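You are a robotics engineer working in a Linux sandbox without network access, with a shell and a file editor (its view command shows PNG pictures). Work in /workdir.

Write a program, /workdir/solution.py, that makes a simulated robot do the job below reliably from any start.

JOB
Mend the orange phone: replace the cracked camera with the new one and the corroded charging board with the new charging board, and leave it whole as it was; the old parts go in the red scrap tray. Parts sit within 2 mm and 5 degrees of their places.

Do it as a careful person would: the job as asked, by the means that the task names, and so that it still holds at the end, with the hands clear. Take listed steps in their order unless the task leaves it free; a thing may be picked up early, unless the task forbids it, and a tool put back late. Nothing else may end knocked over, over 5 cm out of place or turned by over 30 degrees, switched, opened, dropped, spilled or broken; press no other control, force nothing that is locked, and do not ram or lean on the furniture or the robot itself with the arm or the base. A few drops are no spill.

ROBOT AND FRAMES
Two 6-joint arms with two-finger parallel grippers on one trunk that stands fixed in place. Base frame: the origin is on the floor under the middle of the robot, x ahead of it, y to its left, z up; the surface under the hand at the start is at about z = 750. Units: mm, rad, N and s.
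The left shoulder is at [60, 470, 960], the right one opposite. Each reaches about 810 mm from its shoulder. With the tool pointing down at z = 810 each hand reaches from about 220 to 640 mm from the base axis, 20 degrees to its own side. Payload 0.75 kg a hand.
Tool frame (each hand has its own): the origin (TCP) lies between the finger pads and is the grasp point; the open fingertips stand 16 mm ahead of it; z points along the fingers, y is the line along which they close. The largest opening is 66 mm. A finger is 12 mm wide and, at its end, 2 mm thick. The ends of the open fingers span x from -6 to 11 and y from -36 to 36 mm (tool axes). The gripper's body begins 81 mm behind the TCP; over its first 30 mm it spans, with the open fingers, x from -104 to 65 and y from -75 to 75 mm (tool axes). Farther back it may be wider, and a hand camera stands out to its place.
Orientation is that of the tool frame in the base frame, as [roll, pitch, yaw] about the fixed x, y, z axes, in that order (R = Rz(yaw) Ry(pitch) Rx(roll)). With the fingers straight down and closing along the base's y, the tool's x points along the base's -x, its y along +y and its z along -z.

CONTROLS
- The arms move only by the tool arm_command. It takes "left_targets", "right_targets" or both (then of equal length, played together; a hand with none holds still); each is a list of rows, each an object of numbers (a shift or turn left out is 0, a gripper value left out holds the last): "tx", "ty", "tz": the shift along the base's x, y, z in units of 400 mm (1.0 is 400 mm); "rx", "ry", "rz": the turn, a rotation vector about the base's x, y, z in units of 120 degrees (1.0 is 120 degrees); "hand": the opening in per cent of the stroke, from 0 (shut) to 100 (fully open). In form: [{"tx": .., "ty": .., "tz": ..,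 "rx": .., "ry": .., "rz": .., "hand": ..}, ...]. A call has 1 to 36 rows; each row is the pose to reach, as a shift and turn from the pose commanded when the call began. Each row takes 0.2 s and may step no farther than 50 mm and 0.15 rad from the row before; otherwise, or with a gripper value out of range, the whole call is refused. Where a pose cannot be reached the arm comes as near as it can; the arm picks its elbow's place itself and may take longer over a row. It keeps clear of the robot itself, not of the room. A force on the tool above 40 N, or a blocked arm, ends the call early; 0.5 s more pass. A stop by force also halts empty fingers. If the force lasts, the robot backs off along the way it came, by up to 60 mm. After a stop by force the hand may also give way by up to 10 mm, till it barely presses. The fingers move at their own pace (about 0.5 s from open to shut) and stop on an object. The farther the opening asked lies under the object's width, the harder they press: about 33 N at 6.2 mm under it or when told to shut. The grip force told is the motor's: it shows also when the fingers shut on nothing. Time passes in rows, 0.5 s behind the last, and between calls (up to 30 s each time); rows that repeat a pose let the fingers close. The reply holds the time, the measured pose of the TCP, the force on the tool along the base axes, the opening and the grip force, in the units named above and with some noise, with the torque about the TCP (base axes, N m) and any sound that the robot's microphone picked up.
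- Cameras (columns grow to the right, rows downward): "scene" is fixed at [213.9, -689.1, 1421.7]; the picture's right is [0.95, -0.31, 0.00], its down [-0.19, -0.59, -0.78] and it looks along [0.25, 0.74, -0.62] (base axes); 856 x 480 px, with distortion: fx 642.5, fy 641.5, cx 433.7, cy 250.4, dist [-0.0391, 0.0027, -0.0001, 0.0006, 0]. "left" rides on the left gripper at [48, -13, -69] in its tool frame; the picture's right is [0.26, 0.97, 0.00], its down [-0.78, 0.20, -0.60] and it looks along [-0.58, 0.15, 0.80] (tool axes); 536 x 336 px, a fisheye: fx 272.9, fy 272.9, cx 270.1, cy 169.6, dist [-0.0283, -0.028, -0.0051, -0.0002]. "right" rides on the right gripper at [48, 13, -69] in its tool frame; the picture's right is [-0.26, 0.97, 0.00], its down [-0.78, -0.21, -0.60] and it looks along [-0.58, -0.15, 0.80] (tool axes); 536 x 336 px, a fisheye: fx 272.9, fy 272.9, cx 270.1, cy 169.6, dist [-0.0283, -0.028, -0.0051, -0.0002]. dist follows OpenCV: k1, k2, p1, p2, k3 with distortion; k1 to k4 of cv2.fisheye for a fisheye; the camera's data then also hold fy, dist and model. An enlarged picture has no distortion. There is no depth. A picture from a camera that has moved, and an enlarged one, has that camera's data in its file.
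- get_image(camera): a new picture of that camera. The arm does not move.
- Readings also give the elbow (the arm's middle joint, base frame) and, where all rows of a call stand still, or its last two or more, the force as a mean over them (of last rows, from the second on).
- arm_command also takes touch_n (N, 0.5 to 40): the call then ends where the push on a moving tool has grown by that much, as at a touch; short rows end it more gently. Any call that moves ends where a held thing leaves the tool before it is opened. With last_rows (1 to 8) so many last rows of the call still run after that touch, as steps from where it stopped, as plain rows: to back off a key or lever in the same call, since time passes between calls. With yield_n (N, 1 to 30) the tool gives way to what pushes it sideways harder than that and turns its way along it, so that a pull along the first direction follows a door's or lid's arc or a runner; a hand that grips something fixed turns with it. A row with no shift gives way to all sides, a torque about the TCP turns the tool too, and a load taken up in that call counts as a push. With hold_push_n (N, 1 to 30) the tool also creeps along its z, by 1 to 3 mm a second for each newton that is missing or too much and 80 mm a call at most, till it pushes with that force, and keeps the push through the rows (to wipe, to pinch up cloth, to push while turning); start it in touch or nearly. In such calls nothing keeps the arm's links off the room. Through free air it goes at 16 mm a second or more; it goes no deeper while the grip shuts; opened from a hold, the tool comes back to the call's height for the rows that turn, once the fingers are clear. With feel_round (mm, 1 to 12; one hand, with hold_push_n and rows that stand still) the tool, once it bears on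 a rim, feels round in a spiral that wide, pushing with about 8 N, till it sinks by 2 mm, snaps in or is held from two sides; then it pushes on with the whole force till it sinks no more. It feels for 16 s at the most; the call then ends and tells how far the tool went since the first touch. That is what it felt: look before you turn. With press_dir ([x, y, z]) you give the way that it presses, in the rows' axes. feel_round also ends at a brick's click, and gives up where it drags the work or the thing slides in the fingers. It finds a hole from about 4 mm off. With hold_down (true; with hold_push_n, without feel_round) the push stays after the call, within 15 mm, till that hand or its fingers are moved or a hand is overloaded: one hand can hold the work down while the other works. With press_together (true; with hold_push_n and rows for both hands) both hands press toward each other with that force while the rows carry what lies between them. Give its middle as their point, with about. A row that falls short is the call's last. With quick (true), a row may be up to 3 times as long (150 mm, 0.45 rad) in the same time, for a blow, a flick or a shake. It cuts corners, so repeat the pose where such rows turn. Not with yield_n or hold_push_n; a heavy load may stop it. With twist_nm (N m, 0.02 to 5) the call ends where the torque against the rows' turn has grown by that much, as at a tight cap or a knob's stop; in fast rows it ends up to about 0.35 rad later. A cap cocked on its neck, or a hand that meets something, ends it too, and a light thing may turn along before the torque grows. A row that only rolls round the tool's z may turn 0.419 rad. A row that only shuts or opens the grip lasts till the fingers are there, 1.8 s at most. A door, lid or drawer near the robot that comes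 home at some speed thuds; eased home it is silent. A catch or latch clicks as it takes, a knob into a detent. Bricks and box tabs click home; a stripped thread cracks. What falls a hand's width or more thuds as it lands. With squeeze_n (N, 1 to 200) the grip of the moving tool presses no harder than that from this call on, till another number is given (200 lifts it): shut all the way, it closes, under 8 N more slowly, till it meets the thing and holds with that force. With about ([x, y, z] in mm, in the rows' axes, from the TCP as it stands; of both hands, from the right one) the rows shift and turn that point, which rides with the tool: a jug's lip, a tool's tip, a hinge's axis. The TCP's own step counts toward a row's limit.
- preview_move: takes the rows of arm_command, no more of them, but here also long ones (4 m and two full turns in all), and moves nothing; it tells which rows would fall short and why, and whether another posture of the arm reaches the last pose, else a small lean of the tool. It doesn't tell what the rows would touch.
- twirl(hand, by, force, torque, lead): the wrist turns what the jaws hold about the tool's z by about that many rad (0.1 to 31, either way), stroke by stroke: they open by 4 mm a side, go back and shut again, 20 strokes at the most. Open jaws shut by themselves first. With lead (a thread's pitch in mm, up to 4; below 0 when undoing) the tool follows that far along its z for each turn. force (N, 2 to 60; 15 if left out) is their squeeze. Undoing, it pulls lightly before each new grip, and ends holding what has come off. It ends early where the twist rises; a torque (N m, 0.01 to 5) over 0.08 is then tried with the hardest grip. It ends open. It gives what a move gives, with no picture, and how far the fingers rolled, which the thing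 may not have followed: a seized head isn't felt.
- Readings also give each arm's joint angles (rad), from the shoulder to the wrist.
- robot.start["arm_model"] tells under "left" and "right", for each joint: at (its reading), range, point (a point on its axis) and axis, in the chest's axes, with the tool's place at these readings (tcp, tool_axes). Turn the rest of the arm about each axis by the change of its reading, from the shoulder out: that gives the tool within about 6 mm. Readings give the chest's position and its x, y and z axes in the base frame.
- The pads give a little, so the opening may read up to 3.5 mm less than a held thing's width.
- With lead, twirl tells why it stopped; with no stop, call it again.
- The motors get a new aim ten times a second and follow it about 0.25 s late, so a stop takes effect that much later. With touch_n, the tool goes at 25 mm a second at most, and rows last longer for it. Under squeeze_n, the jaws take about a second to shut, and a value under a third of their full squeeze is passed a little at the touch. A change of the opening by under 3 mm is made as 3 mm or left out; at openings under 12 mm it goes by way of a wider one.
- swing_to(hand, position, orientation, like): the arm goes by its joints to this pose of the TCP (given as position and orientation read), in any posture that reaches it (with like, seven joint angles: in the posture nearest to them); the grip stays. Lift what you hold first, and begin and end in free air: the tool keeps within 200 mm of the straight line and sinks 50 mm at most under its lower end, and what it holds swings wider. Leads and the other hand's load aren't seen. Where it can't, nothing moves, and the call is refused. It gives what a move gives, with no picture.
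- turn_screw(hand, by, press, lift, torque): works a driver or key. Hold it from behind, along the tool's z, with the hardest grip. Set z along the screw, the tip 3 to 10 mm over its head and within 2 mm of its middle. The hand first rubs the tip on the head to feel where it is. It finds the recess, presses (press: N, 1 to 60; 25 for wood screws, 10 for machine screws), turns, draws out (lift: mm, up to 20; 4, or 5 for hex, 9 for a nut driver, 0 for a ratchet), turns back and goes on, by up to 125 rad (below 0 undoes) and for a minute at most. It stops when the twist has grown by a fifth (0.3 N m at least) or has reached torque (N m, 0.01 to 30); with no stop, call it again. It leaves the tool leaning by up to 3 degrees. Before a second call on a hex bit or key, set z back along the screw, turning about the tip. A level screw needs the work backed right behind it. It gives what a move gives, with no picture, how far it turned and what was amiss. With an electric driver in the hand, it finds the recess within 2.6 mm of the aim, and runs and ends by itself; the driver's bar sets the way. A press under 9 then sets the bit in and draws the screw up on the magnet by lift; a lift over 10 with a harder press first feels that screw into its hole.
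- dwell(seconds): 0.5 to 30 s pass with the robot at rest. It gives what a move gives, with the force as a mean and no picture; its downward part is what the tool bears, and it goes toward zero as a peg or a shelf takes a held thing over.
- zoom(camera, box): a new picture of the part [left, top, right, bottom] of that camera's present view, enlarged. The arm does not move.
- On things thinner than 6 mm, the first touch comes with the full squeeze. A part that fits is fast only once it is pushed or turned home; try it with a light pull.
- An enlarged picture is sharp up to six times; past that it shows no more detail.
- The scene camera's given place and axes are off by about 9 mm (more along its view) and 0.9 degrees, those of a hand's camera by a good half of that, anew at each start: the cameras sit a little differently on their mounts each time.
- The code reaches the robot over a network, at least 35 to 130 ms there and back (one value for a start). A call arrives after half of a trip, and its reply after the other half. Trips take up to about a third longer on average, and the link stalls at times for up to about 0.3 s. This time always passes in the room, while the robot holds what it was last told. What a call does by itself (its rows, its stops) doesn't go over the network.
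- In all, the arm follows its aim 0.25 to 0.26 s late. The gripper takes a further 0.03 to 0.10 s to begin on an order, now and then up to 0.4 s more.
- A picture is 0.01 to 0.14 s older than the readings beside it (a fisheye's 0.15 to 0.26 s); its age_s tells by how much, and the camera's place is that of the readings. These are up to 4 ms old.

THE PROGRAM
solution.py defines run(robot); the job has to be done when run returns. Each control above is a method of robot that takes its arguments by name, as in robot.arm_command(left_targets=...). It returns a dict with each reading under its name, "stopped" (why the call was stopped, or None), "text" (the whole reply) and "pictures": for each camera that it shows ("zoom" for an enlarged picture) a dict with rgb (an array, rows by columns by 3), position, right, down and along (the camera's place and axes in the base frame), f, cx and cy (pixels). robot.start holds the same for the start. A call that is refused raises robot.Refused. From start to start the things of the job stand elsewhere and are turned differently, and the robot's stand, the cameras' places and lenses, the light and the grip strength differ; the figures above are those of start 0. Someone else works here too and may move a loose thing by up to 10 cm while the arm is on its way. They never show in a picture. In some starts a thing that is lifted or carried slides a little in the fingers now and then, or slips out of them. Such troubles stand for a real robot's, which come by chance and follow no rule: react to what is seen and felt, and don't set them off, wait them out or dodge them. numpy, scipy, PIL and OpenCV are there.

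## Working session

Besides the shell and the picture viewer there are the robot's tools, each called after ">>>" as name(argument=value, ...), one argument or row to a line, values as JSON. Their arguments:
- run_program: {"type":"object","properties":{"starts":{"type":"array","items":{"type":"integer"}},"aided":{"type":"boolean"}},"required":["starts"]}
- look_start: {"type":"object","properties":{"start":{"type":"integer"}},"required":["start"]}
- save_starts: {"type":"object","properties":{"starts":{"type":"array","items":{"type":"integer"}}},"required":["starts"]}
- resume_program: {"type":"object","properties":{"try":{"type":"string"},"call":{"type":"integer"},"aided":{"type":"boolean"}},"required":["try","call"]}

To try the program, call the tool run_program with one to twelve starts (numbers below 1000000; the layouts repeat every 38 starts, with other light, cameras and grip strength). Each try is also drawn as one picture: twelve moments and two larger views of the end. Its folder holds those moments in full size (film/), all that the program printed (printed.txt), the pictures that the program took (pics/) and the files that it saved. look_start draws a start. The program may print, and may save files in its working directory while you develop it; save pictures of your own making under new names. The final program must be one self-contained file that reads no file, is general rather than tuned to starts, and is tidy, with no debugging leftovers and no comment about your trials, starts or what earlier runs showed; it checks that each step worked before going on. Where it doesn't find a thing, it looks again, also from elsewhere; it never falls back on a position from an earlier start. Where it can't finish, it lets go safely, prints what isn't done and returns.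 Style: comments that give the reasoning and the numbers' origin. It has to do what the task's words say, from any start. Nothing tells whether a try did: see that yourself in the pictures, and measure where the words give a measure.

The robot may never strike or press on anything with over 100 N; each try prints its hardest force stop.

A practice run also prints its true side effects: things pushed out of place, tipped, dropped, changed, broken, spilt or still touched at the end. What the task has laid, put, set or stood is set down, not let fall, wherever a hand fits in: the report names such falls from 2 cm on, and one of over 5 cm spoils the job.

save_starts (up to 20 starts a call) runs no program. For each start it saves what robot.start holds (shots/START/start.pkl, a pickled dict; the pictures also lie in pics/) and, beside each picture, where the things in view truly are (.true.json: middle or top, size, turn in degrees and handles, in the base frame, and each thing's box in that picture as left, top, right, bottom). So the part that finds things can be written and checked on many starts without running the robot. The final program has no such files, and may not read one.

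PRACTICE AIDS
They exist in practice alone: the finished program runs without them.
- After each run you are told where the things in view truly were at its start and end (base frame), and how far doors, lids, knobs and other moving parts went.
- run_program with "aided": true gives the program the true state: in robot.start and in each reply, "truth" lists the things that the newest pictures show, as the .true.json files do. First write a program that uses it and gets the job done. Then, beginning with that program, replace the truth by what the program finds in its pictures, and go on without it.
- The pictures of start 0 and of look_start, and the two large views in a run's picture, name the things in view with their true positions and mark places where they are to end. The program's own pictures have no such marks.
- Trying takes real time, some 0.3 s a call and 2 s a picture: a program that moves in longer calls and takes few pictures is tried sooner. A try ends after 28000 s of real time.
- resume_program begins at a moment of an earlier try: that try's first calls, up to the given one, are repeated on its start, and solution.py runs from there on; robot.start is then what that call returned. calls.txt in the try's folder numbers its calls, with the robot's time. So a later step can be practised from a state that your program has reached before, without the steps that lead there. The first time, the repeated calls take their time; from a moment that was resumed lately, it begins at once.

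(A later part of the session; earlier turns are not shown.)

```bash
cd /workdir; cat src/c_vision.py
```

```text
# ---------------------------------------------------------------- vision

def tone(rgb):
    """Colours on a scale on which an edge is about as strong in shade as in light."""
    return np.log(np.asarray(rgb, np.float32) + 25)


class View:
    """An enlarged picture (a pinhole view) and, once it is known, the camera's pose."""

    def __init__(self, picture):
        self.rgb = np.ascontiguousarray(picture["rgb"])
        self.f = picture["f"]
        self.centre = np.array([picture["cx"], picture["cy"]])
        axes = np.c_[picture["right"], picture["down"], picture["along"]]
        self.pose = pose(picture["position"], Rotation.from_matrix(axes).as_matrix())
        self.soft = cv2.GaussianBlur(self.rgb.astype(np.float32), (0, 0), 0.8)

    def pixels(self, points):
        """Project points that are given in the camera's frame."""
        return self.centre + self.f * points[..., :2] / np.maximum(points[..., 2:], 1e-3)

    def rays(self, pixels):
        return np.concatenate([(pixels - self.centre) / self.f, np.ones_like(pixels[..., :1])], -1)

    def inside(self, pixels, margin):
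        return ((pixels > margin) & (pixels < np.array(self.rgb.shape[1::-1]) - 1 - margin)).all(-1)

    def sample(self, pixels):
        pixels = pixels.astype(np.float32)
        return cv2.remap(self.soft, pixels[..., 0], pixels[..., 1], cv2.INTER_CUBIC,
                         borderMode=cv2.BORDER_REPLICATE)

    def on_plane(self, pixels, z):
        """Where the rays through these pixels meet the level plane at z."""
        rays = self.rays(pixels) @ self.pose[:3, :3].T
        return self.pose[:3, 3] + rays * (z - self.pose[2, 3]) / np.minimum(rays[..., 2:], -1e-3)

    def from_above(self, middle, half, z, step):
        """The picture laid out on the plane at z: colours, points and where it is valid."""
        x, y = np.meshgrid(*(m + np.arange(-h, h + step / 2, step) for m, h in zip(middle, half)))
        points = np.stack([x, y, np.full_like(x, z)], -1)
        pixels = self.pixels(carry(inv(self.pose), points))
        return self.sample(pixels), points, self.inside(pixels, 1)


class Edges:
    """Points on edges, with each edge's direction and the step in tone across it.

    The step is the tone to the right of the direction, as the camera sees it, less the tone to
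    its left. Zero stands for a step of any kind, NaN for a thin light line.
    """

    def __init__(self, points=(), along=(), step=()):
        self.points, self.along, self.step = (np.reshape(a, (-1, 3)) for a in (points, along, step))

    @classmethod
    def line(cls, start, end, step, pitch, trim=0.4):
        start, end = np.array(start, float), np.array(end, float)
        length = norm(end - start)
        count = max(1, int(round((length - 2 * trim) / pitch)))
        trim = min(trim, length / 2)
        places = trim + (np.arange(count) + 0.5) / count * (length - 2 * trim)
        along = unit(end - start)
        return cls(start + places[:, None] * along, np.tile(along, (count, 1)), np.tile(step, (count, 1)))

    @classmethod
    def join(cls, many):
        many = [cls()] + list(many)
        return cls(*(np.vstack([getattr(e, name) for e in many]) for name in ("points", "along", "step")))

    def moved(self, matrix):
        return Edges(carry(matrix, self.points), self.along @ matrix[:3, :3].T, self.step)

    def only(self, chosen):
        return Edges(self.points[chosen], self.along[chosen], self.step[chosen])

    def __len__(self):
        return len(self.points)


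PROFILE_STEP = 0.5  # px between the samples of a profile across an edge
BLOOM = 0.3  # px; light spills over an edge by about this much, which the fit must not take for nearness


def edge_profiles(view, to_camera, edges, reach):
    """Look across each edge in the picture.

    Returns for each offset up to reach (px) how well it matches the edge, from 0 to 1, the raw
    response for exact peaks and which side is lighter; then how the edge would move across
    itself with a shift of its point, and where it is in the picture.
    """
    points = carry(to_camera, edges.points)
    pixels = view.pixels(points)
    along = unit(view.pixels(points + 0.01 * edges.along @ to_camera[:3, :3].T) - pixels)
    across = np.c_[-along[:, 1], along[:, 0]]
    offsets = np.arange(-reach - 2, reach + 2.1, PROFILE_STEP)
    line = pixels[:, None] + offsets[None, :, None] * across[:, None]
    colour = sum(view.sample(line + k * along[:, None]) for k in (-1.5, 0, 1.5)) / 3
    # The edge lies where the colour itself changes fastest; brightness only scales that.
    slope = (colour[:, 5:-3] - colour[:, 3:-5]) / (colour.mean(2, keepdims=True)[:, 4:-4] + 25)
    change = tone(colour[:, 8:]) - tone(colour[:, :-8])
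    wanted = unit(np.nan_to_num(edges.step))[:, None]
    known = wanted.any(2)
    agrees = np.where(known, (unit(change) * wanted).sum(2), 0.8)
    response = norm(colour[:, 5:-3] - colour[:, 3:-5], axis=2) * (agrees > 0.2)
    strength = norm(slope, axis=2) * np.clip(agrees, 0, 1) ** 2
    strength = strength ** 2 / (strength ** 2 + 0.06 ** 2)  # grain gives steps of about 0.02
    thin = np.isnan(edges.step[:, 0])
    grey = tone(colour[thin, :, :2].mean(2))
    response[thin] = 2 * grey[:, 4:-4] - grey[:, 8:] - grey[:, :-8]
    flanks = np.clip(grey[:, 4:-4] - np.maximum(grey[:, 8:], grey[:, :-8]), 0, None)
    strength[thin] = flanks ** 2 / (flanks ** 2 + 0.015 ** 2)  # the grid is only 10 % lighter
    strength *= view.inside(line[:, 4:-4], 2)
    slide = np.c_[across, -(across * points[:, :2]).sum(1) / points[:, 2]] * view.f / points[:, 2:]
    return strength, response, np.tanh(change.mean(2) / 0.3) * ~thin[:, None], slide, pixels


def fit_edges(sightings, sigma, start=np.eye(4), search=True):
    """Find the pose X that lays model edges on the pictures.

    Each sighting is (view, A, edges), where A @ X takes the edges into that camera's frame.
    X is expected within sigma of no change at all. Returns X, the share of the edge points
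    that were found and the standard deviations of X.
    """
    sightings = [s for s in sightings if len(s[2])]
    if not sightings:
        return start, 0.0, sigma
    found = start.copy()

    def look(reach):
        parts = []
        for view, ahead, edges in sightings:
            strength, response, lighter, slide, pixels = edge_profiles(view, ahead @ found, edges, reach)
            slide = slide @ ahead[:3, :3]
            jacobian = np.c_[slide, np.cross(carry(found, edges.points), slide)]
            parts.append((strength, response, jacobian, lighter, np.isnan(edges.step[:, 0]), pixels))
        strength, response, *rest = map(np.concatenate, zip(*parts))
        peak = np.zeros(response.shape, bool)
        peak[:, 1:-1] = (response[:, 1:-1] > response[:, :-2]) & (response[:, 1:-1] >= response[:, 2:])
        return strength * peak, response, *rest

    wander = np.percentile(norm(look(1)[2] * sigma, axis=1), 80)  # px
    if search and wander > 1.5:
        strength, _, jacobian, *_ = look(int(min(60, 3 * wander + 3)))
        found = small(best_shift(strength, jacobian, sigma, wander)) @ found
    firmness = np.r_[sigma, BLOOM] ** -2.0
    for width in (3, 2, 1.5, 1, 1, 0.8):
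        reach = int(2 * width + 2)
        strength, response, jacobian, lighter, thin, pixels = look(reach)
        offsets = np.arange(strength.shape[1]) * PROFILE_STEP - reach
        best = np.clip((strength / (1 + (offsets / (1.5 * width)) ** 2)).argmax(1), 1, len(offsets) - 2)
        rows = np.arange(len(best))
        before, top, after = (response[rows, best + k] for k in (-1, 0, 1))
        miss = offsets[best] + PROFILE_STEP * np.clip(
            0.5 * (after - before) / np.maximum(2 * top - before - after, 1e-6), -1, 1)
        jacobian, step = np.c_[jacobian, -lighter[rows, best]], np.zeros(7)
        for _ in range(4):
            left = miss - jacobian @ step
            # Neighbouring points share their errors, so each counts as if it were good to 1 px;
            # the grid is printed to 0.15 mm only and counts less still.
            weight = strength[rows, best] / (1 + (left / width) ** 2) ** 2 * np.where(thin, 0.3, 1)
            normal = jacobian.T @ (jacobian * weight[:, None]) + np.diag(firmness)
            step = np.linalg.solve(normal, jacobian.T @ (weight * miss) - np.r_[six(found), 0] * firmness)
        found = small(step[:6]) @ found
    hit = (strength[rows, best] > 0.3) & (abs(left) < 1.3)
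    note("fit", sightings, pixels, hit, left, step[6])  #DEV
    return found, hit.mean(), np.sqrt(np.diag(inv(normal)))[:6]


def best_shift(strength, jacobian, sigma, wander):
    """The small change of pose that most edge points vote for, sought from coarse to fine."""
    chance = np.random.default_rng(0)
    keep = chance.permutation(len(strength))[:400]
    strength, jacobian = strength[keep].astype(np.float32), jacobian[keep]
    middle = strength.shape[1] // 2
    rows = np.arange(len(strength))
    tries = np.vstack([np.zeros(6), chance.normal(size=(3000, 6)) * sigma * 1.3])
    blur = max(wander / 3, 1.5)
    while True:
        radius = int(2 * blur / PROFILE_STEP)
        padded = np.pad(strength, ((0, 0), (radius, radius)))
        votes = np.max([padded[:, k:k + strength.shape[1]] / (1 + ((k - radius) * PROFILE_STEP / blur) ** 2)
                        for k in range(2 * radius + 1)], 0)
        votes -= votes.mean(1, keepdims=True)  # a point among many edges tells little
        shape = np.linalg.cholesky(inv(jacobian.T @ jacobian / len(rows) / blur ** 2 * 8 + np.diag(sigma ** -2.0)))
        for _ in range(3):
            places = np.clip(np.rint(tries @ jacobian.T / PROFILE_STEP).astype(int) + middle, 0, 2 * middle)
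            score = votes[rows, places].mean(1) - 0.004 * ((tries / sigma) ** 2).sum(1)
            best = tries[np.argsort(-score)[:40]]
            tries = np.vstack([best, np.repeat(best, 25, 0) + chance.normal(size=(1000, 6)) @ shape.T])
        if blur <= 1.5:
            return best[0]
        blur = max(blur / 2, 1.5)


def is_mat(rgb):
    red, green, blue = np.moveaxis(rgb + 4.0, -1, 0)
    return (blue > 1.18 * red) & (green > 1.12 * red) & (green > 0.62 * blue) & (blue > 50)


def grid_points(view):
    """Points on the mat's light lines: pixels, the direction across the line, and weights."""
    mat = cv2.erode(is_mat(view.soft).astype(np.uint8), np.ones((7, 7), np.uint8)) > 0
    if mat.sum() < 5000:
        return None
    grey = cv2.GaussianBlur(tone(view.rgb[..., :2].mean(2)), (0, 0), 1.3)
    gx, gy = (cv2.Sobel(grey, cv2.CV_32F, *order) / 8 for order in ((1, 0), (0, 1)))
    xx, yy, xy = (cv2.Sobel(grey, cv2.CV_32F, *order) / 4 for order in ((2, 0), (0, 2), (1, 1)))
    ridge = np.maximum(np.hypot((xx - yy) / 2, xy) - (xx + yy) / 2, 0) * mat
    angle = np.arctan2(*(cv2.GaussianBlur(-a * ridge, (0, 0), 3) for a in (2 * xy, xx - yy))) / 2
    nx, ny = np.cos(angle), np.sin(angle)
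    bend = -(xx * nx * nx + 2 * xy * nx * ny + yy * ny * ny)
    offset = (gx * nx + gy * ny) / np.maximum(bend, 1e-9)
    grain = 1.48 * np.median(abs(bend[mat]))
    on = mat & (bend > 2.5 * grain) & (abs(offset) < 0.55)
    across = np.c_[nx[on], ny[on]]
    return np.argwhere(on)[:, ::-1] + offset[on, None] * across, across, np.minimum(bend[on] / grain, 8) / 8


def pose_over_grid(view, guess):
    """The camera's pose over the mat, up to whole squares, from a guess within some 15 degrees.

    The lines' directions give the camera's axes, their spacing its height, their phase its place.
    """
    lines = grid_points(view)
    if lines is None or len(lines[0]) < 500:
        return None
    pixels, across, weight = lines
    rays = view.rays(pixels)
    planes = unit(np.cross(rays, np.c_[-across[:, 1], across[:, 0], 0 * weight]))
    axes, rows = guess[:3, :3], np.arange(len(rays))
    for width in (0.3, 0.2, 0.15, 0.1, 0.07, 0.05, 0.04, 0.03, 0.03, 0.02, 0.02):
        normals = planes @ axes.T
        runs = (abs(normals[:, 1]) < abs(normals[:, 0])).astype(int)  # 0: along x, 1: along y
        miss = normals[rows, runs]
        jacobian = np.cross(normals, np.eye(3)[runs])
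        trust = weight / (1 + (miss / width) ** 2) ** 2
        axes = rot(-np.linalg.solve(jacobian.T @ (jacobian * trust[:, None]) + 1e-3 * np.eye(3),
                                    jacobian.T @ (trust * miss))) @ axes
    rays = rays @ axes.T
    trust = trust * (rays[:, 2] < -0.45)
    place = (rays[:, :2] / -np.minimum(rays[:, 2:], -0.1))[rows, 1 - runs]
    heights = guess[2, 3] * np.exp(np.arange(-0.25, 0.25, 0.002))
    waves = trust * np.exp(2j * np.pi * heights[:, None] * place / GRID)
    sums = np.stack([waves[:, runs == k].sum(1) for k in (1, 0)], 1)
    best = abs(sums).sum(1).argmax()
    if abs(sums[best]).sum() < 0.5 * trust.sum():
        return None
    return pose([*(-np.angle(sums[best]) / (2 * np.pi) * GRID), heights[best]], axes)
```

```bash
cd /workdir; cat src/c_wshapes.py; cat src/c_xmodel.py
```

```text
# ---------------------------------------------------------------- solid models

def ring(x0, x1, y0, y1, z, radius=0.0):
    """The corners of a level rectangle, rounded by the radius."""
    if not radius:
        return np.array([(x1, y1, z), (x0, y1, z), (x0, y0, z), (x1, y0, z)], float)
    centres = ring(x0 + radius, x1 - radius, y0 + radius, y1 - radius, z)
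    angles = (np.arange(4)[:, None] + np.linspace(0, 1, 5)) * np.pi / 2
    corners = (centres[:, None] + radius * np.stack([np.cos(angles), np.sin(angles), 0 * angles], -1)).reshape(-1, 3)
    return corners[norm(corners - np.roll(corners, 1, 0), axis=1) > 1e-6]


def block(x, y, z, colour, radius=0.0):
    """An upright block between these bounds."""
    return ring(*x, *y, z[0], radius), ring(*x, *y, z[1], radius), colour


def disc(x, y, radius, z, colour):
    return block((x - radius, x + radius), (y - radius, y + radius), z, colour, radius)


class Shape:
    """A rigid thing made of convex blocks, each a lower ring, an upper ring and a colour.

    A block without a colour only hides what lies behind it. The first blocks, as many as are
    called blunt, have no edges sharp enough to measure by.
    """

    def __init__(self, name, *blocks, blunt=0, pitch=1.0):
        self.name = name
        planes, colours, edges = [], [], []
        for low, high, colour in blocks:
            planes.append(np.unique(ConvexHull(np.vstack([low, high])).equations.round(6), axis=0))
            colours += [colour or (np.nan,) * 3] * len(planes[-1])
            if colour is None or len(planes) <= blunt:
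                continue
            lines = [line for rim in (low, high) for line in zip(rim, np.roll(rim, 1, 0))]
            if len(low) == 4:
                lines += zip(low, high)
            edges += [Edges.line(a, b, (0, 0, 0), pitch) for a, b in lines if norm(a - b) > 0.5]
        self.ends = np.cumsum([len(p) for p in planes])
        self.planes, self.colours, self.edges = np.vstack(planes), np.array(colours, float), Edges.join(edges)
        self.blocks = [np.vstack(b[:2]) for b in blocks]
        self.corners = np.vstack(self.blocks)
        low, high = self.corners.min(0), self.corners.max(0)
        self.foot = np.r_[(low + high)[:2] / 2, low[2]]  # the middle of its underside
        self.top, self.radius = high[2], norm((high - low)[:2]) / 2
        self.sole = Edges.join(Edges.line(a, b, (0, 0, 0), 4.0, 0) for low, _, _ in blocks if low[0, 2] < self.foot[2] + 0.5
                               for a, b in zip(low, np.roll(low, 1, 0))).points
        self.rims = [high for _, high, colour in blocks if colour]

    def cast(self, origin, rays):
        """How far along each ray this thing is met, and on which of its planes."""
        toward = rays @ self.planes[:, :3].T
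        toward[toward == 0] = 1e-12
        meets = -(self.planes[:, :3] @ origin + self.planes[:, 3]) / toward
        entries, exits = np.where(toward < 0, meets, -np.inf), np.where(toward > 0, meets, np.inf)
        depth, plane = np.full(len(rays), np.inf), np.zeros(len(rays), int)
        for first, end in zip([0, *self.ends], self.ends):
            entry = entries[:, first:end].max(1)
            nearer = (entry > 0) & (entry < exits[:, first:end].min(1)) & (entry < depth)
            depth[nearer], plane[nearer] = entry[nearer], first + entries[nearer, first:end].argmax(1)
        return depth, plane


def cast(view, scene, pixels):
    """What the models (shape, pose) put at these pixels: depth, colour and the face's normal."""
    rays = view.rays(pixels) @ view.pose[:3, :3].T
    depth = view.pose[2, 3] / np.maximum(-rays[:, 2], 1e-3)
    colour, normal = np.tile(MAT, (len(rays), 1)).astype(float), np.tile([0.0, 0, 1], (len(rays), 1))
    for shape, place in scene:
        corners = carry(inv(view.pose) @ place, shape.corners)
        outline = view.pixels(corners)
        near = np.flatnonzero(((pixels > outline.min(0)) & (pixels < outline.max(0))).all(1) | (corners[:, 2].min() < 1))
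        meets, plane = shape.cast(carry(inv(place), view.pose[:3, 3]), rays[near] @ place[:3, :3])
        nearer = meets < depth[near]
        near, plane = near[nearer], plane[nearer]
        depth[near], colour[near] = meets[nearer], shape.colours[plane]
        normal[near] = shape.planes[plane, :3] @ place[:3, :3].T
    return depth, colour, normal


def seen_edges(view, scene, edges):
    """Of these edges (station's frame), those that show in the view, with their steps in tone."""
    points = carry(inv(view.pose), edges.points)
    pixels = view.pixels(points)
    chosen = view.inside(pixels, 5) & (points[:, 2] > 20)
    edges, points, pixels = edges.only(chosen), points[chosen], pixels[chosen]
    along = unit(view.pixels(points + 0.01 * edges.along @ view.pose[:3, :3]) - pixels)
    across = np.c_[-along[:, 1], along[:, 0]]
    depth, colour, normal = (a.reshape(3, len(edges), *a.shape[1:]) for a in
                             cast(view, scene, np.vstack([pixels - 1.5 * across, pixels, pixels + 1.5 * across])))
    chosen = (depth[1] > points[:, 2] - 0.15) & np.isfinite(colour).all((0, 2))
    thin = np.isnan(edges.step[:, 0])
    # Side faces get about half the light of top faces, but that varies, most of all on metal;
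    # so a step between faces of steel, or from a light thing to the ground, may have either sign.
    shaded = tone(colour * (0.55 + 0.45 * np.clip(normal[..., 2:], 0, 1)))
    step = shaded[2] - shaded[0]
    sides = colour[[0, 2]]
    creased = ((normal[0] * normal[2]).sum(1) < 0.8) & (sides == STEEL).all((0, 2))
    chosen &= np.where(thin, (colour == MAT).all((0, 2)), creased | (norm(tone(colour[2]) - tone(colour[0]), axis=1) > 0.15))
    step[creased | (sides == MAT).all(2).any(0) & ~(sides == DARK).all(2).any(0)] = 0
    step[thin] = np.nan
    chosen[thin] &= is_mat(view.sample(pixels[thin][None])[0]) if thin.any() else False
    return Edges(edges.points, edges.along, step).only(chosen)


class Relief:
    """How high the modelled things stand over each square millimetre round a place."""

    def __init__(self, scene, middle, margin=0):
        self.corner = np.round(middle[:2]) - 400
        heights = np.zeros((800, 800), np.float32)
        for corners in sorted((carry(place, b) for shape, place in scene for b in shape.blocks), key=lambda c: c[:, 2].max()):
            cv2.fillConvexPoly(heights, cv2.convexHull(np.rint(corners[:, :2] - self.corner).astype(np.int32)), corners[:, 2].max())
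        self.heights = cv2.dilate(heights, cv2.getStructuringElement(cv2.MORPH_ELLIPSE, (2 * margin + 1,) * 2))

    def __call__(self, points):
        cells = np.clip(points[..., :2] - self.corner + 0.5, 0, 799).astype(int)
        return self.heights[cells[..., 1], cells[..., 0]]

    def gap(self, points):
        """By how much the points could sink before one of them touches."""
        return (points[..., 2] - self(points)).min(-1)


# ---------------------------------------------------------------- finding a thing anywhere

def probes(shape, reach):
    """Pairs of points just inside and outside each patch of colour on the thing's top."""
    inner, outer = [], []
    for rim in shape.rims:
        around = Edges.join(Edges.line(a, b, (0, 0, 0), 0.25, 0) for a, b in zip(rim, np.roll(rim, -1, 0)))
        around = around.only(np.linspace(0, len(around), 8 + int(len(around) / 16 / reach), endpoint=False).astype(int))
        inward = np.cross((0, 0, 1), around.along)
        inner.append(around.points + inward * min(reach, np.ptp(rim, axis=0)[:2].min() / 2.5))
        outer.append(around.points - inward * reach)
    pairs = np.stack([np.vstack(inner), np.vstack(outer)])
    above = shape.foot + (0, 0, 1e5)
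    depth, plane = shape.cast(above, pairs.reshape(-1, 3) - above)
    inside, outside = np.where(np.isfinite(depth)[:, None], shape.colours[plane], -1).reshape(pairs.shape)
    chosen = np.isfinite(inside + outside).all(1) & (inside != outside).any(1)
    return pairs[:, chosen] - shape.foot, inside[chosen]


def likely_places(view, shape, middle, radius, relief, hidden, tilts=((0, 0, 0),), raised=0.0):
    """Where within the radius the thing might lie, the likeliest first, as (score, pose).

    Every place and turn is tried on a lattice, resting on the relief. A pair of probes scores
    if the inner one is nearer to the patch's colour than the outer one: that holds in any light.
    """
    reach = np.clip(shape.radius / 13, 1.3, 5)
    pairs, colours = probes(shape, reach)
    palette, kinds = np.unique(colours, axis=0, return_inverse=True)
    picture = np.pad(tone(view.soft), ((1, 1), (1, 1), (0, 0)), constant_values=np.nan)
    for corners in hidden:
        cv2.fillConvexPoly(picture, cv2.convexHull(np.rint(view.pixels(corners) + 1).astype(np.int32)), (np.nan,) * 3)
    unlike = picture - tone(palette)[:, None, None]
    unlike = norm(unlike - 0.6 * unlike.mean(3, keepdims=True), axis=3)  # brightness counts less than hue
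    to_camera = inv(view.pose)

    def scores(turned, feet):
        points = (turned @ to_camera[:3, :3].T).astype(np.float32) + carry(to_camera, feet).astype(np.float32)[:, None, None]
        cells = np.clip(view.pixels(points) + 1.5, 0, np.array(picture.shape[1::-1]) - 1).astype(np.int32)
        found = unlike[kinds.ravel(), cells[..., 1], cells[..., 0]]
        return np.nan_to_num(np.clip((found[:, 1] - found[:, 0]) / 0.2, -1, 1), nan=0.2).mean(1)

    steps = np.arange(-radius, radius + reach, 1.4 * reach)
    lattice = np.stack(np.meshgrid(steps, steps, [0]), -1).reshape(-1, 3)
    lattice = lattice[norm(lattice, axis=1) < radius + reach] + (*middle[:2], 0)
    lattice = lattice[view.inside(view.pixels(carry(to_camera, lattice)), -60)]
    sole = (shape.sole - shape.foot)[::1 + len(shape.sole) // 16] * 0.8
    tries = []
    for tilt in tilts if len(lattice) else ():
        for yaw in np.linspace(0, 2 * np.pi, int(4.5 * shape.radius / reach), endpoint=False):
            axes = rot((0, 0, yaw)) @ rot(tilt)
            feet = lattice - relief.gap(lattice[:, None] + sole @ axes.T)[:, None] * (0, 0, 1)
            feet[:, 2] = np.maximum(feet[:, 2], raised)
            score = scores(pairs @ axes.T, feet)
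            tries += [(score[k], feet[k], axes) for k in np.argsort(-score)[:4]]
    chance, places = np.random.default_rng(0), []
    tries.sort(key=lambda t: -t[0])
    for _ in range(12):
        if not tries:
            break
        score, foot, axes = tries[0]
        tries = [t for t in tries if norm(t[1] - foot) > 4 * reach or norm(t[2] - axes) > 0.5]
        for size in (1, 1, 0.6, 0.6, 0.3):  # the middle of the best among nearby poses
            swing = reach / shape.radius
            nudges = size * chance.normal(size=(200, 6)) * ((reach,) * 2 + (1,) + (2 * swing * (len(tilts) > 1),) * 2 + (swing,))
            turns = Rotation.from_rotvec(nudges[:, 3:]).as_matrix() @ axes
            near = scores(np.einsum("kij,abj->kabi", turns, pairs), foot + nudges[:, :3])
            best = np.argsort(-near)[:10]
            score, foot, axes = near[best].mean(), foot + nudges[best, :3].mean(0), rot(nudges[best, 3:].mean(0)) @ axes
        places.append((score, pose(foot, axes) @ pose(-shape.foot)))
    return sorted(places, key=lambda p: -p[0])


def measure(views, scene, shape, place, sigma, about=None):
    """Fit a thing, expected within sigma (its own axes) of a place: its pose and share of edges."""
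    about = pose(shape.foot if about is None else about)
    for search in (True, False):
        frame, edges = place @ about, shape.edges.moved(place)
        sightings = [(view, inv(view.pose) @ frame, seen_edges(view, scene + [view.fingers, (shape, place)], edges).moved(inv(frame)))
                     for view in views]
        found, share, _ = fit_edges(sightings, sigma, search=search)
        place = frame @ found @ inv(about)
    return place, share * min(1, sum(len(s[2]) for s in sightings) / 30)


# ---------------------------------------------------------------- what the things look like

GRID = 25.0  # the mat's squares
GRID_PHASE = (-2.5, 12.4)
STROKE = 66.0
TIP = 16.0  # the fingertips' place along the tool's z
MAT, ORANGE, DARK, GREY = (90, 160, 205), (255, 130, 55), (35, 35, 38), (95, 95, 95)
RED, WHITE, STEEL, GREEN = (215, 55, 45), (235, 230, 225), (190, 180, 165), (45, 85, 60)
BLUE, COPPER, YELLOW = (35, 75, 170), (215, 125, 35), (235, 200, 70)


def finger_edges(opening):
    """The fingers' outline as the hand camera sees it: tip, far side and back, by triangulation."""
    edges = []
    for side in (-1, 1):
        def point(x, y, z):
            return x, side * (opening / 2 + y), z
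        lines = [(point(8.16, 0, TIP), point(-1.94, 0, TIP)),
                 (point(-1.94, 0, TIP), point(-14.73, 3.55, -20)),
                 (point(12.69, 15.1, -10), point(8.16, 1.28, TIP))]
        edges += [Edges.line(*line[::-side], (-1, -1, -1), pitch) for line, pitch in zip(lines, (0.4, 1.0, 1.0))]
    return Edges.join(edges)


def finger_shape(opening):
    """What the fingers hide, with a little to spare."""
    blocks = []
    for side in (-1, 1):
        low, high = ring(-2.6, 8.9, -0.6, 2.2, TIP + 0.6), ring(-29.5, 23, 6.5, 45, -58)
        blocks.append([(rim + [0, opening / 2, 0]) * [1, side, 1] for rim in (low, high)] + [None])
    return Shape("fingers", *blocks)


def grid_edges(middle, half):
    lines = []
    for k in (0, 1):
        first = GRID_PHASE[k] + GRID * np.ceil((middle[k] - half - GRID_PHASE[k]) / GRID)
        for place in np.arange(first, middle[k] + half, GRID):
            ends = np.array([[place, middle[1 - k] - half, 0], [place, middle[1 - k] + half, 0]])
            lines.append(Edges.line(*(ends[:, [1, 0, 2]] if k else ends), [np.nan] * 3, 4.0))
    return Edges.join(lines)


def mirrored(*blocks, axis=1):
    flip = np.where(np.arange(3) == axis, -1, 1)
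    return blocks + tuple((low * flip, high * flip, colour) for low, high, colour in blocks)


def label(x, y, z, colour):
    return block(x, y, (z - 0.1, z), colour)


# The phone's parts as they sit in it, measured by triangulation from many hand-camera pictures:
# the origin lies on the mat under the phone's middle, and x points to the camera's end.
HOLDER = Shape("holder", block((-85, 85), (-51, 51), (0, 8), GREY, 6), block((-67, 67), (-32, 32), (31.6, 32.3), DARK, 8),
               *mirrored(*mirrored(block((17, 27), (32.4, 38.2), (31.6, 32), RED), block((17, 27), (32, 39), (8, 29), None),
                                   disc(78, 44, 5, (8, 9), None)), axis=0), blunt=1, pitch=1.5)
CHASSIS = Shape("chassis", block((-65, 65), (-30, 30), (32.6, 32.7), STEEL, 6),
                *mirrored(block((-62.1, -61.1), (8, 24), (32.7, 33.5), DARK), block((-41.4, -39.8), (8, 24), (32.7, 33.4), DARK),
                          block((-60.9, -41.8), (24.3, 27), (32.7, 33.4), DARK), block((-37.7, -36.2), (8, 27), (32.7, 33.4), DARK),
                          block((26.2, 27.7), (8, 27), (32.7, 33.4), DARK), block((-30, 20), (27.3, 31), (32.7, 33.2), DARK)),
                *mirrored(block((64.4, 66), (-20, 20), (32.7, 33.2), DARK), axis=0),
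                block((30, 44.8), (-27, 27), (32.7, 33.5), GREEN), block((57.3, 62), (-27, 27), (32.7, 33.5), GREEN),
                block((40, 60), (-27, 10.7), (32.7, 33.5), GREEN), block((40, 60), (23.3, 27), (32.7, 33.5), GREEN),
                block((44, 59), (-14, 4), (33.5, 34.8), STEEL), block((34, 46), (-25, -16), (33.5, 34.6), STEEL),
                block((31, 35), (-6, 6), (33.5, 34.2), DARK), pitch=1.5)
CAMERA = Shape("camera", block((45, 57), (11, 23), (32.7, 36.6), STEEL), disc(51, 17, 4.5, (36.6, 37.5), DARK), pitch=0.5)
BOARD = Shape("board", block((-60.7, -41.7), (-24, 24), (32.8, 33.5), BLUE), block((-52.5, -43.5), (-10, 10), (33.5, 36.4), STEEL),
              block((-62, -54.2), (-4, 4), (33.5, 36.1), STEEL), label((-41.7, 18.3), (-6, 6), 32.95, COPPER))
COVER = Shape("cover", block((28, 64), (-29, 29), (33.1, 37.8), DARK, 1), label((32, 60), (-17, 8), 38, STEEL),
              label((32, 49), (-25, -10), 38, STEEL))
BATTERY = Shape("battery", block((-36, 26), (-27, 27), (33.5, 37.6), DARK, 1.5), label((11.7, 25.1), (-25, 25), 38.1, YELLOW),
                label((-29.1, -21.6), (-21.6, 10), 38.1, WHITE))
SPEAKER = Shape("speaker", block((-63.6, -37.7), (-29, 29), (33.1, 37.8), DARK, 1), label((-58.5, -44.5), (6.1, 24.2), 38, STEEL),
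                label((-59.5, -53.5), (-7.8, -3.8), 38, STEEL), label((-59.5, -53.5), (-15.8, -11.8), 38, STEEL))
BACK = Shape("back", block((-67, 67), (-32, 32), (33.1, 39), ORANGE, 8), disc(51, 17, 7, (39.4, 39.55), WHITE),
             disc(51, 17, 5, (39.55, 39.6), None), disc(55, 4, 2, (39.4, 39.5), WHITE))
TRAY = Shape("tray", block((-46, 46), (-58, 58), (0, 4), RED), *mirrored(block((-43, 43), (57.5, 61.6), (0, 19.5), RED)),
             *mirrored(block((45.5, 49.6), (-55, 55), (0, 19.5), RED), *mirrored(block((42, 50), (54, 62), (0, 19.5), None)), axis=0), pitch=2.0)
SHAPES = {s.name: s for s in (HOLDER, CHASSIS, CAMERA, BOARD, COVER, BATTERY, SPEAKER, BACK, TRAY)}  #DEV
```

```bash
cd /workdir; cat src/d_arm.py
```

```text
# ---------------------------------------------------------------- arm

JOINTS = [0, 1, 3, 4, 5, 6]  # of the seven readings; the third is no joint
STIFFNESS = np.array([45, 280, 240, 11, 39, 12]) * 1e3  # N mm / rad, from presses on the mat
# A joint moves only while its aim lies outside this band (rad) round it, measured by small steps.
BAND = np.array([5, 12, 9, 14, 3.5, 6]) * 1e-3
SAG = np.array([0, -20, -9, 0, 0, 0]) * 1e-3  # the bands' middles, shifted by the arm's weight
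SAG_DRIFT = np.array([2, 20, 15, 10, 8, 2]) * 1e-3  # and their change with each rad of posture
IDLE = np.array([1, 1, 1.5, 3, 1, 5]) * 1e-3  # rad, each worth about half a millimetre
SCATTER = spread(0.5, 0.1)  # by this much the same move ends elsewhere each time
ELBOW_LEAST = 0.5  # rad; the elbow is straight at 0.2, and near that it answers poorly
TABLE = 750.0


class Arm:
    """One arm: its kinematics, what its pictures have taught about them, and exact moves.

    Poses are in the station's frame. The readings are some degrees off, which is modelled by
    offsets of the joints, the base and the hand; what is left at the last look is added as it is.
    """

    def __init__(self, robot, side):
        self.robot, self.side = robot, side
        model, chest = robot.start["arm_model"][side], np.array(robot.start["chest position"])
        self.zero = np.array(model["at"])[JOINTS]
        self.limits = np.array(model["range"])[JOINTS] + [0.05, -0.05]
        self.limits[2, 0] = ELBOW_LEAST
        self.points = np.array(model["point"])[JOINTS] + chest
        self.axes = unit(np.array(model["axis"])[JOINTS])
        self.home = pose(model["tcp"] + chest, Rotation.from_matrix(np.transpose(model["tool_axes"])).as_matrix())
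        self.read(robot.start)
        self.aim = self.q.copy()
        self.slack = np.r_[SAG, BAND]
        self.doubt = np.diag(np.r_[SAG_DRIFT / 2, BAND / 3] ** 2)
        self.base = flat(0, 0, -TABLE)  # the base frame in the station's frame
        self.errors = np.zeros(18)
        self.rest = np.zeros(6)
        self.looks = []
        camera = View(robot.start["pictures"][side]).pose
        self.mount = inv(self.reading) @ camera
        self.heard = []

    # -- kinematics

    def forward(self, q):
        """The tool's pose in the base frame by the readings q, and its Jacobian."""
        motion, points, axes = np.eye(4), [], []
        for point, axis, angle in zip(self.points, self.axes, q - self.zero):
            points.append(carry(motion, point))
            axes.append(motion[:3, :3] @ axis)
            turn = rot(axis * angle)
            motion = motion @ pose(point - turn @ point, turn)
        tool = motion @ self.home
        return tool, np.vstack([np.cross(axes, tool[:3, 3] - np.array(points)).T, np.transpose(axes)])

    def modelled(self, q, errors):
        tool, jacobian = self.forward(q + errors[:6])
        base = small(errors[6:12]) @ self.base
        return base @ tool @ small(errors[12:]), np.kron(np.eye(2), base[:3, :3]) @ jacobian

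    def truly(self, q):
        tool, jacobian = self.modelled(q, self.errors)
        return shifted(tool, self.rest), jacobian

    @property
    def tool(self):
        return self.truly(self.q)[0]

    def solve(self, goal, q=None, model=None):
        """The readings at which the tool is at goal; None if the arm does not reach it."""
        q = np.array(self.q if q is None else q)
        if model is None:
            model, q[2] = self.truly, max(q[2], ELBOW_LEAST)
        scale = np.array([1, 1, 1, 200, 200, 200])
        for _ in range(40):
            tool, jacobian = model(q)
            miss, jacobian = gap(goal, tool) * scale, jacobian * scale[:, None]
            if norm(miss) < 0.01:
                return q
            step = np.linalg.solve(jacobian.T @ jacobian + np.eye(6), jacobian.T @ miss)
            q += step * min(1, 0.2 / abs(step).max())
        return None

    def reaches(self, goal):
        q = self.solve(goal)
        return q is not None and bool(((q > self.limits[:, 0]) & (q < self.limits[:, 1])).all())

    def learn(self, tool):
        """Take in that the tool is now seen to be at this pose."""
        fresh = all(abs(q - self.q).max() > 0.06 for q, _ in self.looks)
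        if fresh:
            self.looks = self.looks[-24:] + [(self.q.copy(), tool)]
            expected = np.r_[np.array([2, 1, 1, 5, 3, 5]) * DEG, spread((15, 15, 5), (0.3, 0.3, 2)), spread(3, 1)]

            def misses(scaled):
                return np.concatenate([gap(seen, self.modelled(q, scaled * expected)[0]) / spread(0.5, 0.15)
                                       for q, seen in self.looks] + [scaled])
            self.errors = least_squares(misses, self.errors / expected, max_nfev=4).x * expected
        self.rest = gap(tool, self.modelled(self.q, self.errors)[0])

    # -- calls

    def read(self, reply):
        side = self.side
        axes = Rotation.from_euler("xyz", reply[side + "_orientation"]).as_matrix()
        self.reading = pose(reply[side + "_position"], axes)
        # The pose is told ten times as finely as the angles, so they are worked back from it.
        rough = np.array(reply[side + "_joint angles"])[JOINTS]
        q = self.solve(self.reading, rough, self.forward)
        self.q = rough if q is None else q
        self.force = np.array(reply[side + "_wrist_force"])
        self.opening = reply[side + "_opening"]
        self.grip = reply[side + "_finger_force"]

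    def swing(self, goal):
        """Go to a pose of the base frame by the joints, after which the aim is known exactly."""
        angles = Rotation.from_matrix(goal[:3, :3]).as_euler("xyz")
        self.read(self.robot.swing_to(hand=self.side, position=goal[:3, 3].tolist(), orientation=angles.tolist()))
        self.aim = self.solve(goal, self.q, self.forward)

    def send(self, aims, opening=None, **options):
        """Play one row for each of these aims (joint angles). False if the call was cut short."""
        for first in range(0, len(aims), 36):
            start, rows = self.forward(self.aim)[0], []
            for aim in aims[first:first + 36]:
                change = gap(self.forward(aim)[0], start) / spread(400, 120)
                rows.append(dict(zip(("tx", "ty", "tz", "rx", "ry", "rz"), change.tolist())))
                if opening is not None:
                    rows[-1]["hand"] = float(np.clip(100 * opening / STROKE, 0, 100))
            reply = self.robot.arm_command(**{self.side + "_targets": rows}, **options)
            self.read(reply)
            self.aim = aim.copy()
            self.heard.append(reply["text"])
            if reply["stopped"] or "out of reach" in reply["text"]:
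                note("stopped", reply["stopped"], reply["text"])  #DEV
                self.aim = self.q + self.lead(0)
                return False
        return True

    def fingers(self, opening, **options):
        self.send([self.aim] * 3, opening, **options)

    # -- exact moves

    def lead(self, way):
        """How far the aims must lie from the joints for these to move this way (-1, 0 or 1 each)."""
        return self.slack[:6] + way * self.slack[6:]

    def follow(self, path, opening=None, free=True, least=IDLE):
        """Go along these readings, with each joint's aim leading it by its friction band."""
        before, aims = self.q.copy(), []
        last = ([before] + path)[-2]
        path = path[:-1] + [path[-1] + share * (last - path[-1]) for share in (0.35, 0.12, 0)]  # ease in
        idle = np.ptp([before] + path, axis=0) < least  # such a joint is best left where it sticks
        way, run = np.zeros(6), np.zeros(6)
        for last, q in zip([before] + path, path):
            run = np.where((q - last) * run < 0, 0, run) + (q - last) * ~idle
            way = np.sign(run)
            if not aims:
                aims.append(last + self.lead(way))  # take up the slack first, so that the path is straight
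            aims.append(q + self.lead(way))
        if not self.send(aims + [aims[-1]], opening):
            return False
        self.doubt[:6, :6] += np.diag((SAG_DRIFT * abs(path[-1] - before).max()) ** 2)
        if free:  # a Kalman step on the bands, from the joints that have surely moved
            moved = abs(run) > 0.006
            to_joints = inv(self.forward(self.q)[1])[moved] * SCATTER
            seen = np.c_[np.eye(6), np.diag(way)][moved]
            gain = self.doubt @ seen.T @ inv(seen @ self.doubt @ seen.T + to_joints @ to_joints.T + 2e-6 * np.eye(moved.sum()))
            self.slack = self.slack + gain @ (path[-1] - self.q)[moved]
            self.doubt = self.doubt - gain @ seen @ self.doubt
        note("follow", path[-1] - before, path[-1] - self.q, self.slack)  #DEV
        return True

    def path(self, goals, pace):
        path, now, q = [], self.tool, self.q
        for goal in goals:
            change = gap(goal, now)
            count = int(np.ceil(max(norm(change[:3]) / pace, norm(change[3:]) / 0.08, 1)))
            for k in range(1, count + 1):
                q = self.solve(shifted(now, change * k / count), q)
                if q is None or q[2] < ELBOW_LEAST - 0.15:
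                    raise Trouble("a place is out of the arm's reach")
                path.append(q)
            now = goal
        return path

    def move(self, *goals, pace=25.0, opening=None, free=True):
        """Go along straight lines through these poses, pace mm a row."""
        return self.follow(self.path(goals, pace), opening, free)

    def slant(self):
        """The way the tool goes, for each mm of height, when the shoulder alone turns."""
        way = self.truly(self.q)[1][:, 1]
        return way / way[2]

    def settle(self, goal, within, tries=8, slanted=False):
        """Nudge the joints till the tool is within these bounds (mm, rad) of the goal.

        Every joint that is moved misses a little, so as few as will do are moved. With slanted,
        what counts sideways is how far the tool is from the shoulder's arc through the goal.
        """
        measure = np.eye(6)
        measure[:2, 2] = -self.slant()[:2] * slanted
        measure /= within[:, None]
        for attempt in range(tries + 1):
            tool, jacobian = self.truly(self.q)
            miss, jacobian = measure @ gap(goal, tool), measure @ jacobian
            if abs(miss).max() < 1 or attempt == tries:
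                note("settle", attempt, miss * within)  #DEV
                return abs(miss).max() < 1
            scatter = inv(self.forward(self.q)[1]) * SCATTER
            options = []
            for pattern in range(1, 64):
                chosen = [j for j in range(6) if pattern >> j & 1]
                step = np.zeros(6)
                step[chosen] = np.linalg.lstsq(jacobian[:, chosen], miss, rcond=None)[0]
                cost = norm(miss - jacobian @ step) ** 2 + norm(jacobian[:, chosen] @ scatter[chosen]) ** 2
                options.append((cost, pattern, step))
            if not self.follow([self.q + min(options)[2]], least=1e-4):
                return False

    def sink(self, depth):
        """Go down by the shoulder alone: the other joints stick, so the tool cannot stray sideways."""
        turn = -np.eye(6)[1] * depth / self.truly(self.q)[1][2, 1]
        return self.follow([self.q + share * turn for share in (0.35, 0.7, 1)], free=False, least=1e-4)

    def bear(self, force, point=(0, 0, 0), at=None, rows=4, opening=None):
        """Push with this force (N) through a point of the tool, by the joints' known stiffness."""
        q = self.q if at is None else at
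        tool, jacobian = self.truly(q)
        torque = jacobian.T @ np.r_[force, np.cross(tool[:3, :3] @ point, force)]
        aim = q + torque / STIFFNESS + self.lead(np.clip(torque / STIFFNESS / self.slack[6:], -1, 1))
        return self.send([self.aim + (aim - self.aim) * min(1, k / rows) for k in range(1, rows + 3)], opening)
```

```bash
cd /workdir; cat src/e_hand.py; cat dev/harness.py; cat dev/build.py
```

```text
# ---------------------------------------------------------------- looking with a hand

# Boxes of the hand camera's picture; the fingertips are near column 268, row 105.
WIDE, MIDDLE, CLOSE = [70, 20, 470, 280], [120, 10, 420, 200], [180, 30, 360, 170]


class Hand(Arm):
    def view(self, box):
        view = View(self.robot.zoom(camera=self.side, box=box)["pictures"]["zoom"])
        view.pose = self.tool @ self.mount
        return view

    def calibrate(self):
        """Find where the camera sits on the hand from the outline of the fingers."""
        corner = pose(self.mount[:3, 3])
        ahead = inv(self.mount) @ corner
        sightings = []
        for opening in (40, STROKE):
            self.fingers(opening)
            for box in (WIDE, MIDDLE):
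                sightings.append((self.view(box), ahead, finger_edges(self.opening).moved(inv(corner))))
        found, share, error = fit_edges(sightings, spread((6, 4, 5), 0.5))
        self.mount = inv(ahead @ found @ inv(corner))
        note("mount", self.mount[:3, 3], six(found)[3:] / DEG, share, error[:3], error[3:] / DEG)  #DEV
        return share > 0.6

    def scene(self, things):
        return things + [(finger_shape(self.opening), self.tool)]

    def locate(self, things, boxes=(WIDE,), sigma=(1.5, 0.5), fixed=None):
        """Look, and correct the tool's pose by the mat's grid and the things that stand fast."""
        views = [self.view(box) for box in boxes]
        for attempt in range(2):
            tool, scene = self.tool, self.scene(things)
            edges = Edges.join([grid_edges(tool[:2, 3], 110)] + [shape.edges.moved(place) for shape, place in fixed or things])
            sightings = [(view, inv(self.mount), seen_edges(view, scene, edges).moved(inv(tool))) for view in views]
            found, share, error = fit_edges(sightings, spread(*sigma), search=not attempt)
            note("located", tool[:3, 3], gap(tool @ inv(found), tool)[:3], six(found)[3:] / DEG, round(share, 2), error[:3])  #DEV
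            self.rest = gap(tool @ inv(found), self.modelled(self.q, self.errors)[0])
            for view in views:
                view.pose = self.tool @ self.mount
            if norm(found[:3, 3]) < 0.7:
                break
        self.learn(self.tool)
        for view in views:  #DEV
            note("view", view, self.tool, self.opening)  #DEV
        return views


# ---- development harness
import pickle, time, sys, traceback, io, base64, zlib
np.set_printoptions(precision=2, suppress=True, linewidth=200)
LOG = []; OUT = open('out.txt', 'w'); CALLS = [0]; T0 = time.time()
class Rec:
    def __init__(s, robot): s._r = robot; s.start = robot.start; s.Refused = robot.Refused; LOG.append(('start', {}, robot.start))
    def __getattr__(s, n):
        if n.startswith('__'): raise AttributeError(n)
        f = getattr(s._r, n)
        def g(**kw):
            r = f(**kw); CALLS[0] += 1
            k = dict(r)
            if k.get('pictures'):
                k['pictures'] = {c: dict(p, rgb=cv2.imencode('.png', p['rgb'])[1].tobytes()) for c, p in k['pictures'].items()}
                r['pictures'][list(r['pictures'])[0]]['call'] = CALLS[0]
            LOG.append((n, kw, k))
            extra = [l for l in r.get('text', '').split('\n') if n not in ('zoom', 'get_image') and not l.startswith(('left_', 'right_', 'chest', 'clock', 'right joints', 'left joints'))]
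            if extra or r.get('stopped'): say('   TEXT', r.get('stopped'), extra)
            return r
        return g
def say(*a): print('[%d]' % CALLS[0], *a, file=OUT, flush=True)
_View = View.__init__
def _vinit(s, picture): _View(s, picture); s.call = picture.get('call', 0)
View.__init__ = _vinit
def note(kind, *a):
    if kind == 'fit':
        LOG.append(('fit', [(v.call, len(e)) for v, _, e in a[0]], (a[1].astype(np.float32), a[2], a[3].astype(np.float32))))
    elif kind == 'follow': LOG.append(('follow', CALLS[0], a))
    elif kind == 'settle': LOG.append(('settle', CALLS[0], a)); say('      settle', a[0], a[1][:3], a[1][3:] / DEG)
    elif kind == 'view': LOG.append(('view', a[0].call, a[0].pose.copy(), *a[1:]))
    elif kind == 'stopped': say('   STOPPED', a[0])
    elif kind == 'checkpoint': checkpoint(*a)
    else: say(kind, *a)
class _P(pickle.Pickler):
    def persistent_id(s, o): return 'robot' if isinstance(o, Rec) else None
def checkpoint(job, name):
    def plain(o):
        if isinstance(o, Rec): return ('@robot',)
        if isinstance(o, View): return None
        if type(o).__name__ in ('Arm', 'Hand', 'Job', 'Part'): return ('@obj', type(o).__name__, id(o), {k: plain(v) for k, v in vars(o).items()} if id(o) not in seen and not seen.add(id(o)) else None)
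        if type(o).__name__ in ('Shape',): return ('@shape', o.name)
        if isinstance(o, dict): return {k: plain(v) for k, v in o.items()}
        if isinstance(o, list): return [plain(v) for v in o]
        return o
    seen = set()
    pickle.dump(plain(job), open('ck_%d.pkl' % CALLS[0], 'wb')); say('CHECKPOINT', name)
def restore(blob, robot):
    made = {}
    def build(o):
        if isinstance(o, tuple) and o and isinstance(o[0], str):
            if o[0] == '@robot': return robot
            if o[0] == '@shape': return SHAPES[o[1]]
            if o[0] == '@obj':
                if o[2] not in made: made[o[2]] = object.__new__(globals()[o[1]])
                if o[3] is not None: vars(made[o[2]]).update({k: build(v) for k, v in o[3].items()})
                return made[o[2]]
        if isinstance(o, dict): return {k: build(v) for k, v in o.items()}
        if isinstance(o, list): return [build(v) for v in o]
        return o
    return build(pickle.loads(zlib.decompress(base64.b64decode(blob))))
def run(robot):
    robot = Rec(robot)
    try: experiment(robot)
    except Exception as e:
        say(traceback.format_exc()); print('EXC', repr(e))
    finally:
        pickle.dump([e for e in LOG], open('log.pkl', 'wb')); say('real time %.0f' % (time.time() - T0))
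"""build.py final | build.py EXPERIMENT.py [checkpoint.pkl]"""
import sys,glob,re,base64,zlib
src=''.join(open(f).read() for f in sorted(glob.glob('/workdir/src/*.py')))
if sys.argv[1]=='final':
    out='\n'.join(l for l in src.split('\n') if not l.endswith('#DEV')); out=re.sub(r'\n{4,}','\n\n\n',out)
else:
    out=src.replace('def run(robot):','def main(robot):')+open('/workdir/dev/harness.py').read()+open('/workdir/dev/common.py').read()+open(sys.argv[1]).read()
    if len(sys.argv)>2:
        out+='\nSTATE=%r\nCALLS[0]=%s\n'%(base64.b64encode(zlib.compress(open(sys.argv[2],'rb').read())),re.search(r'ck_(\d+)',sys.argv[2]).group(1))
open('/workdir/solution.py','w').write(out); open('/workdir/dev/lib.py','w').write(src)
compile(out,'solution.py','exec')
```

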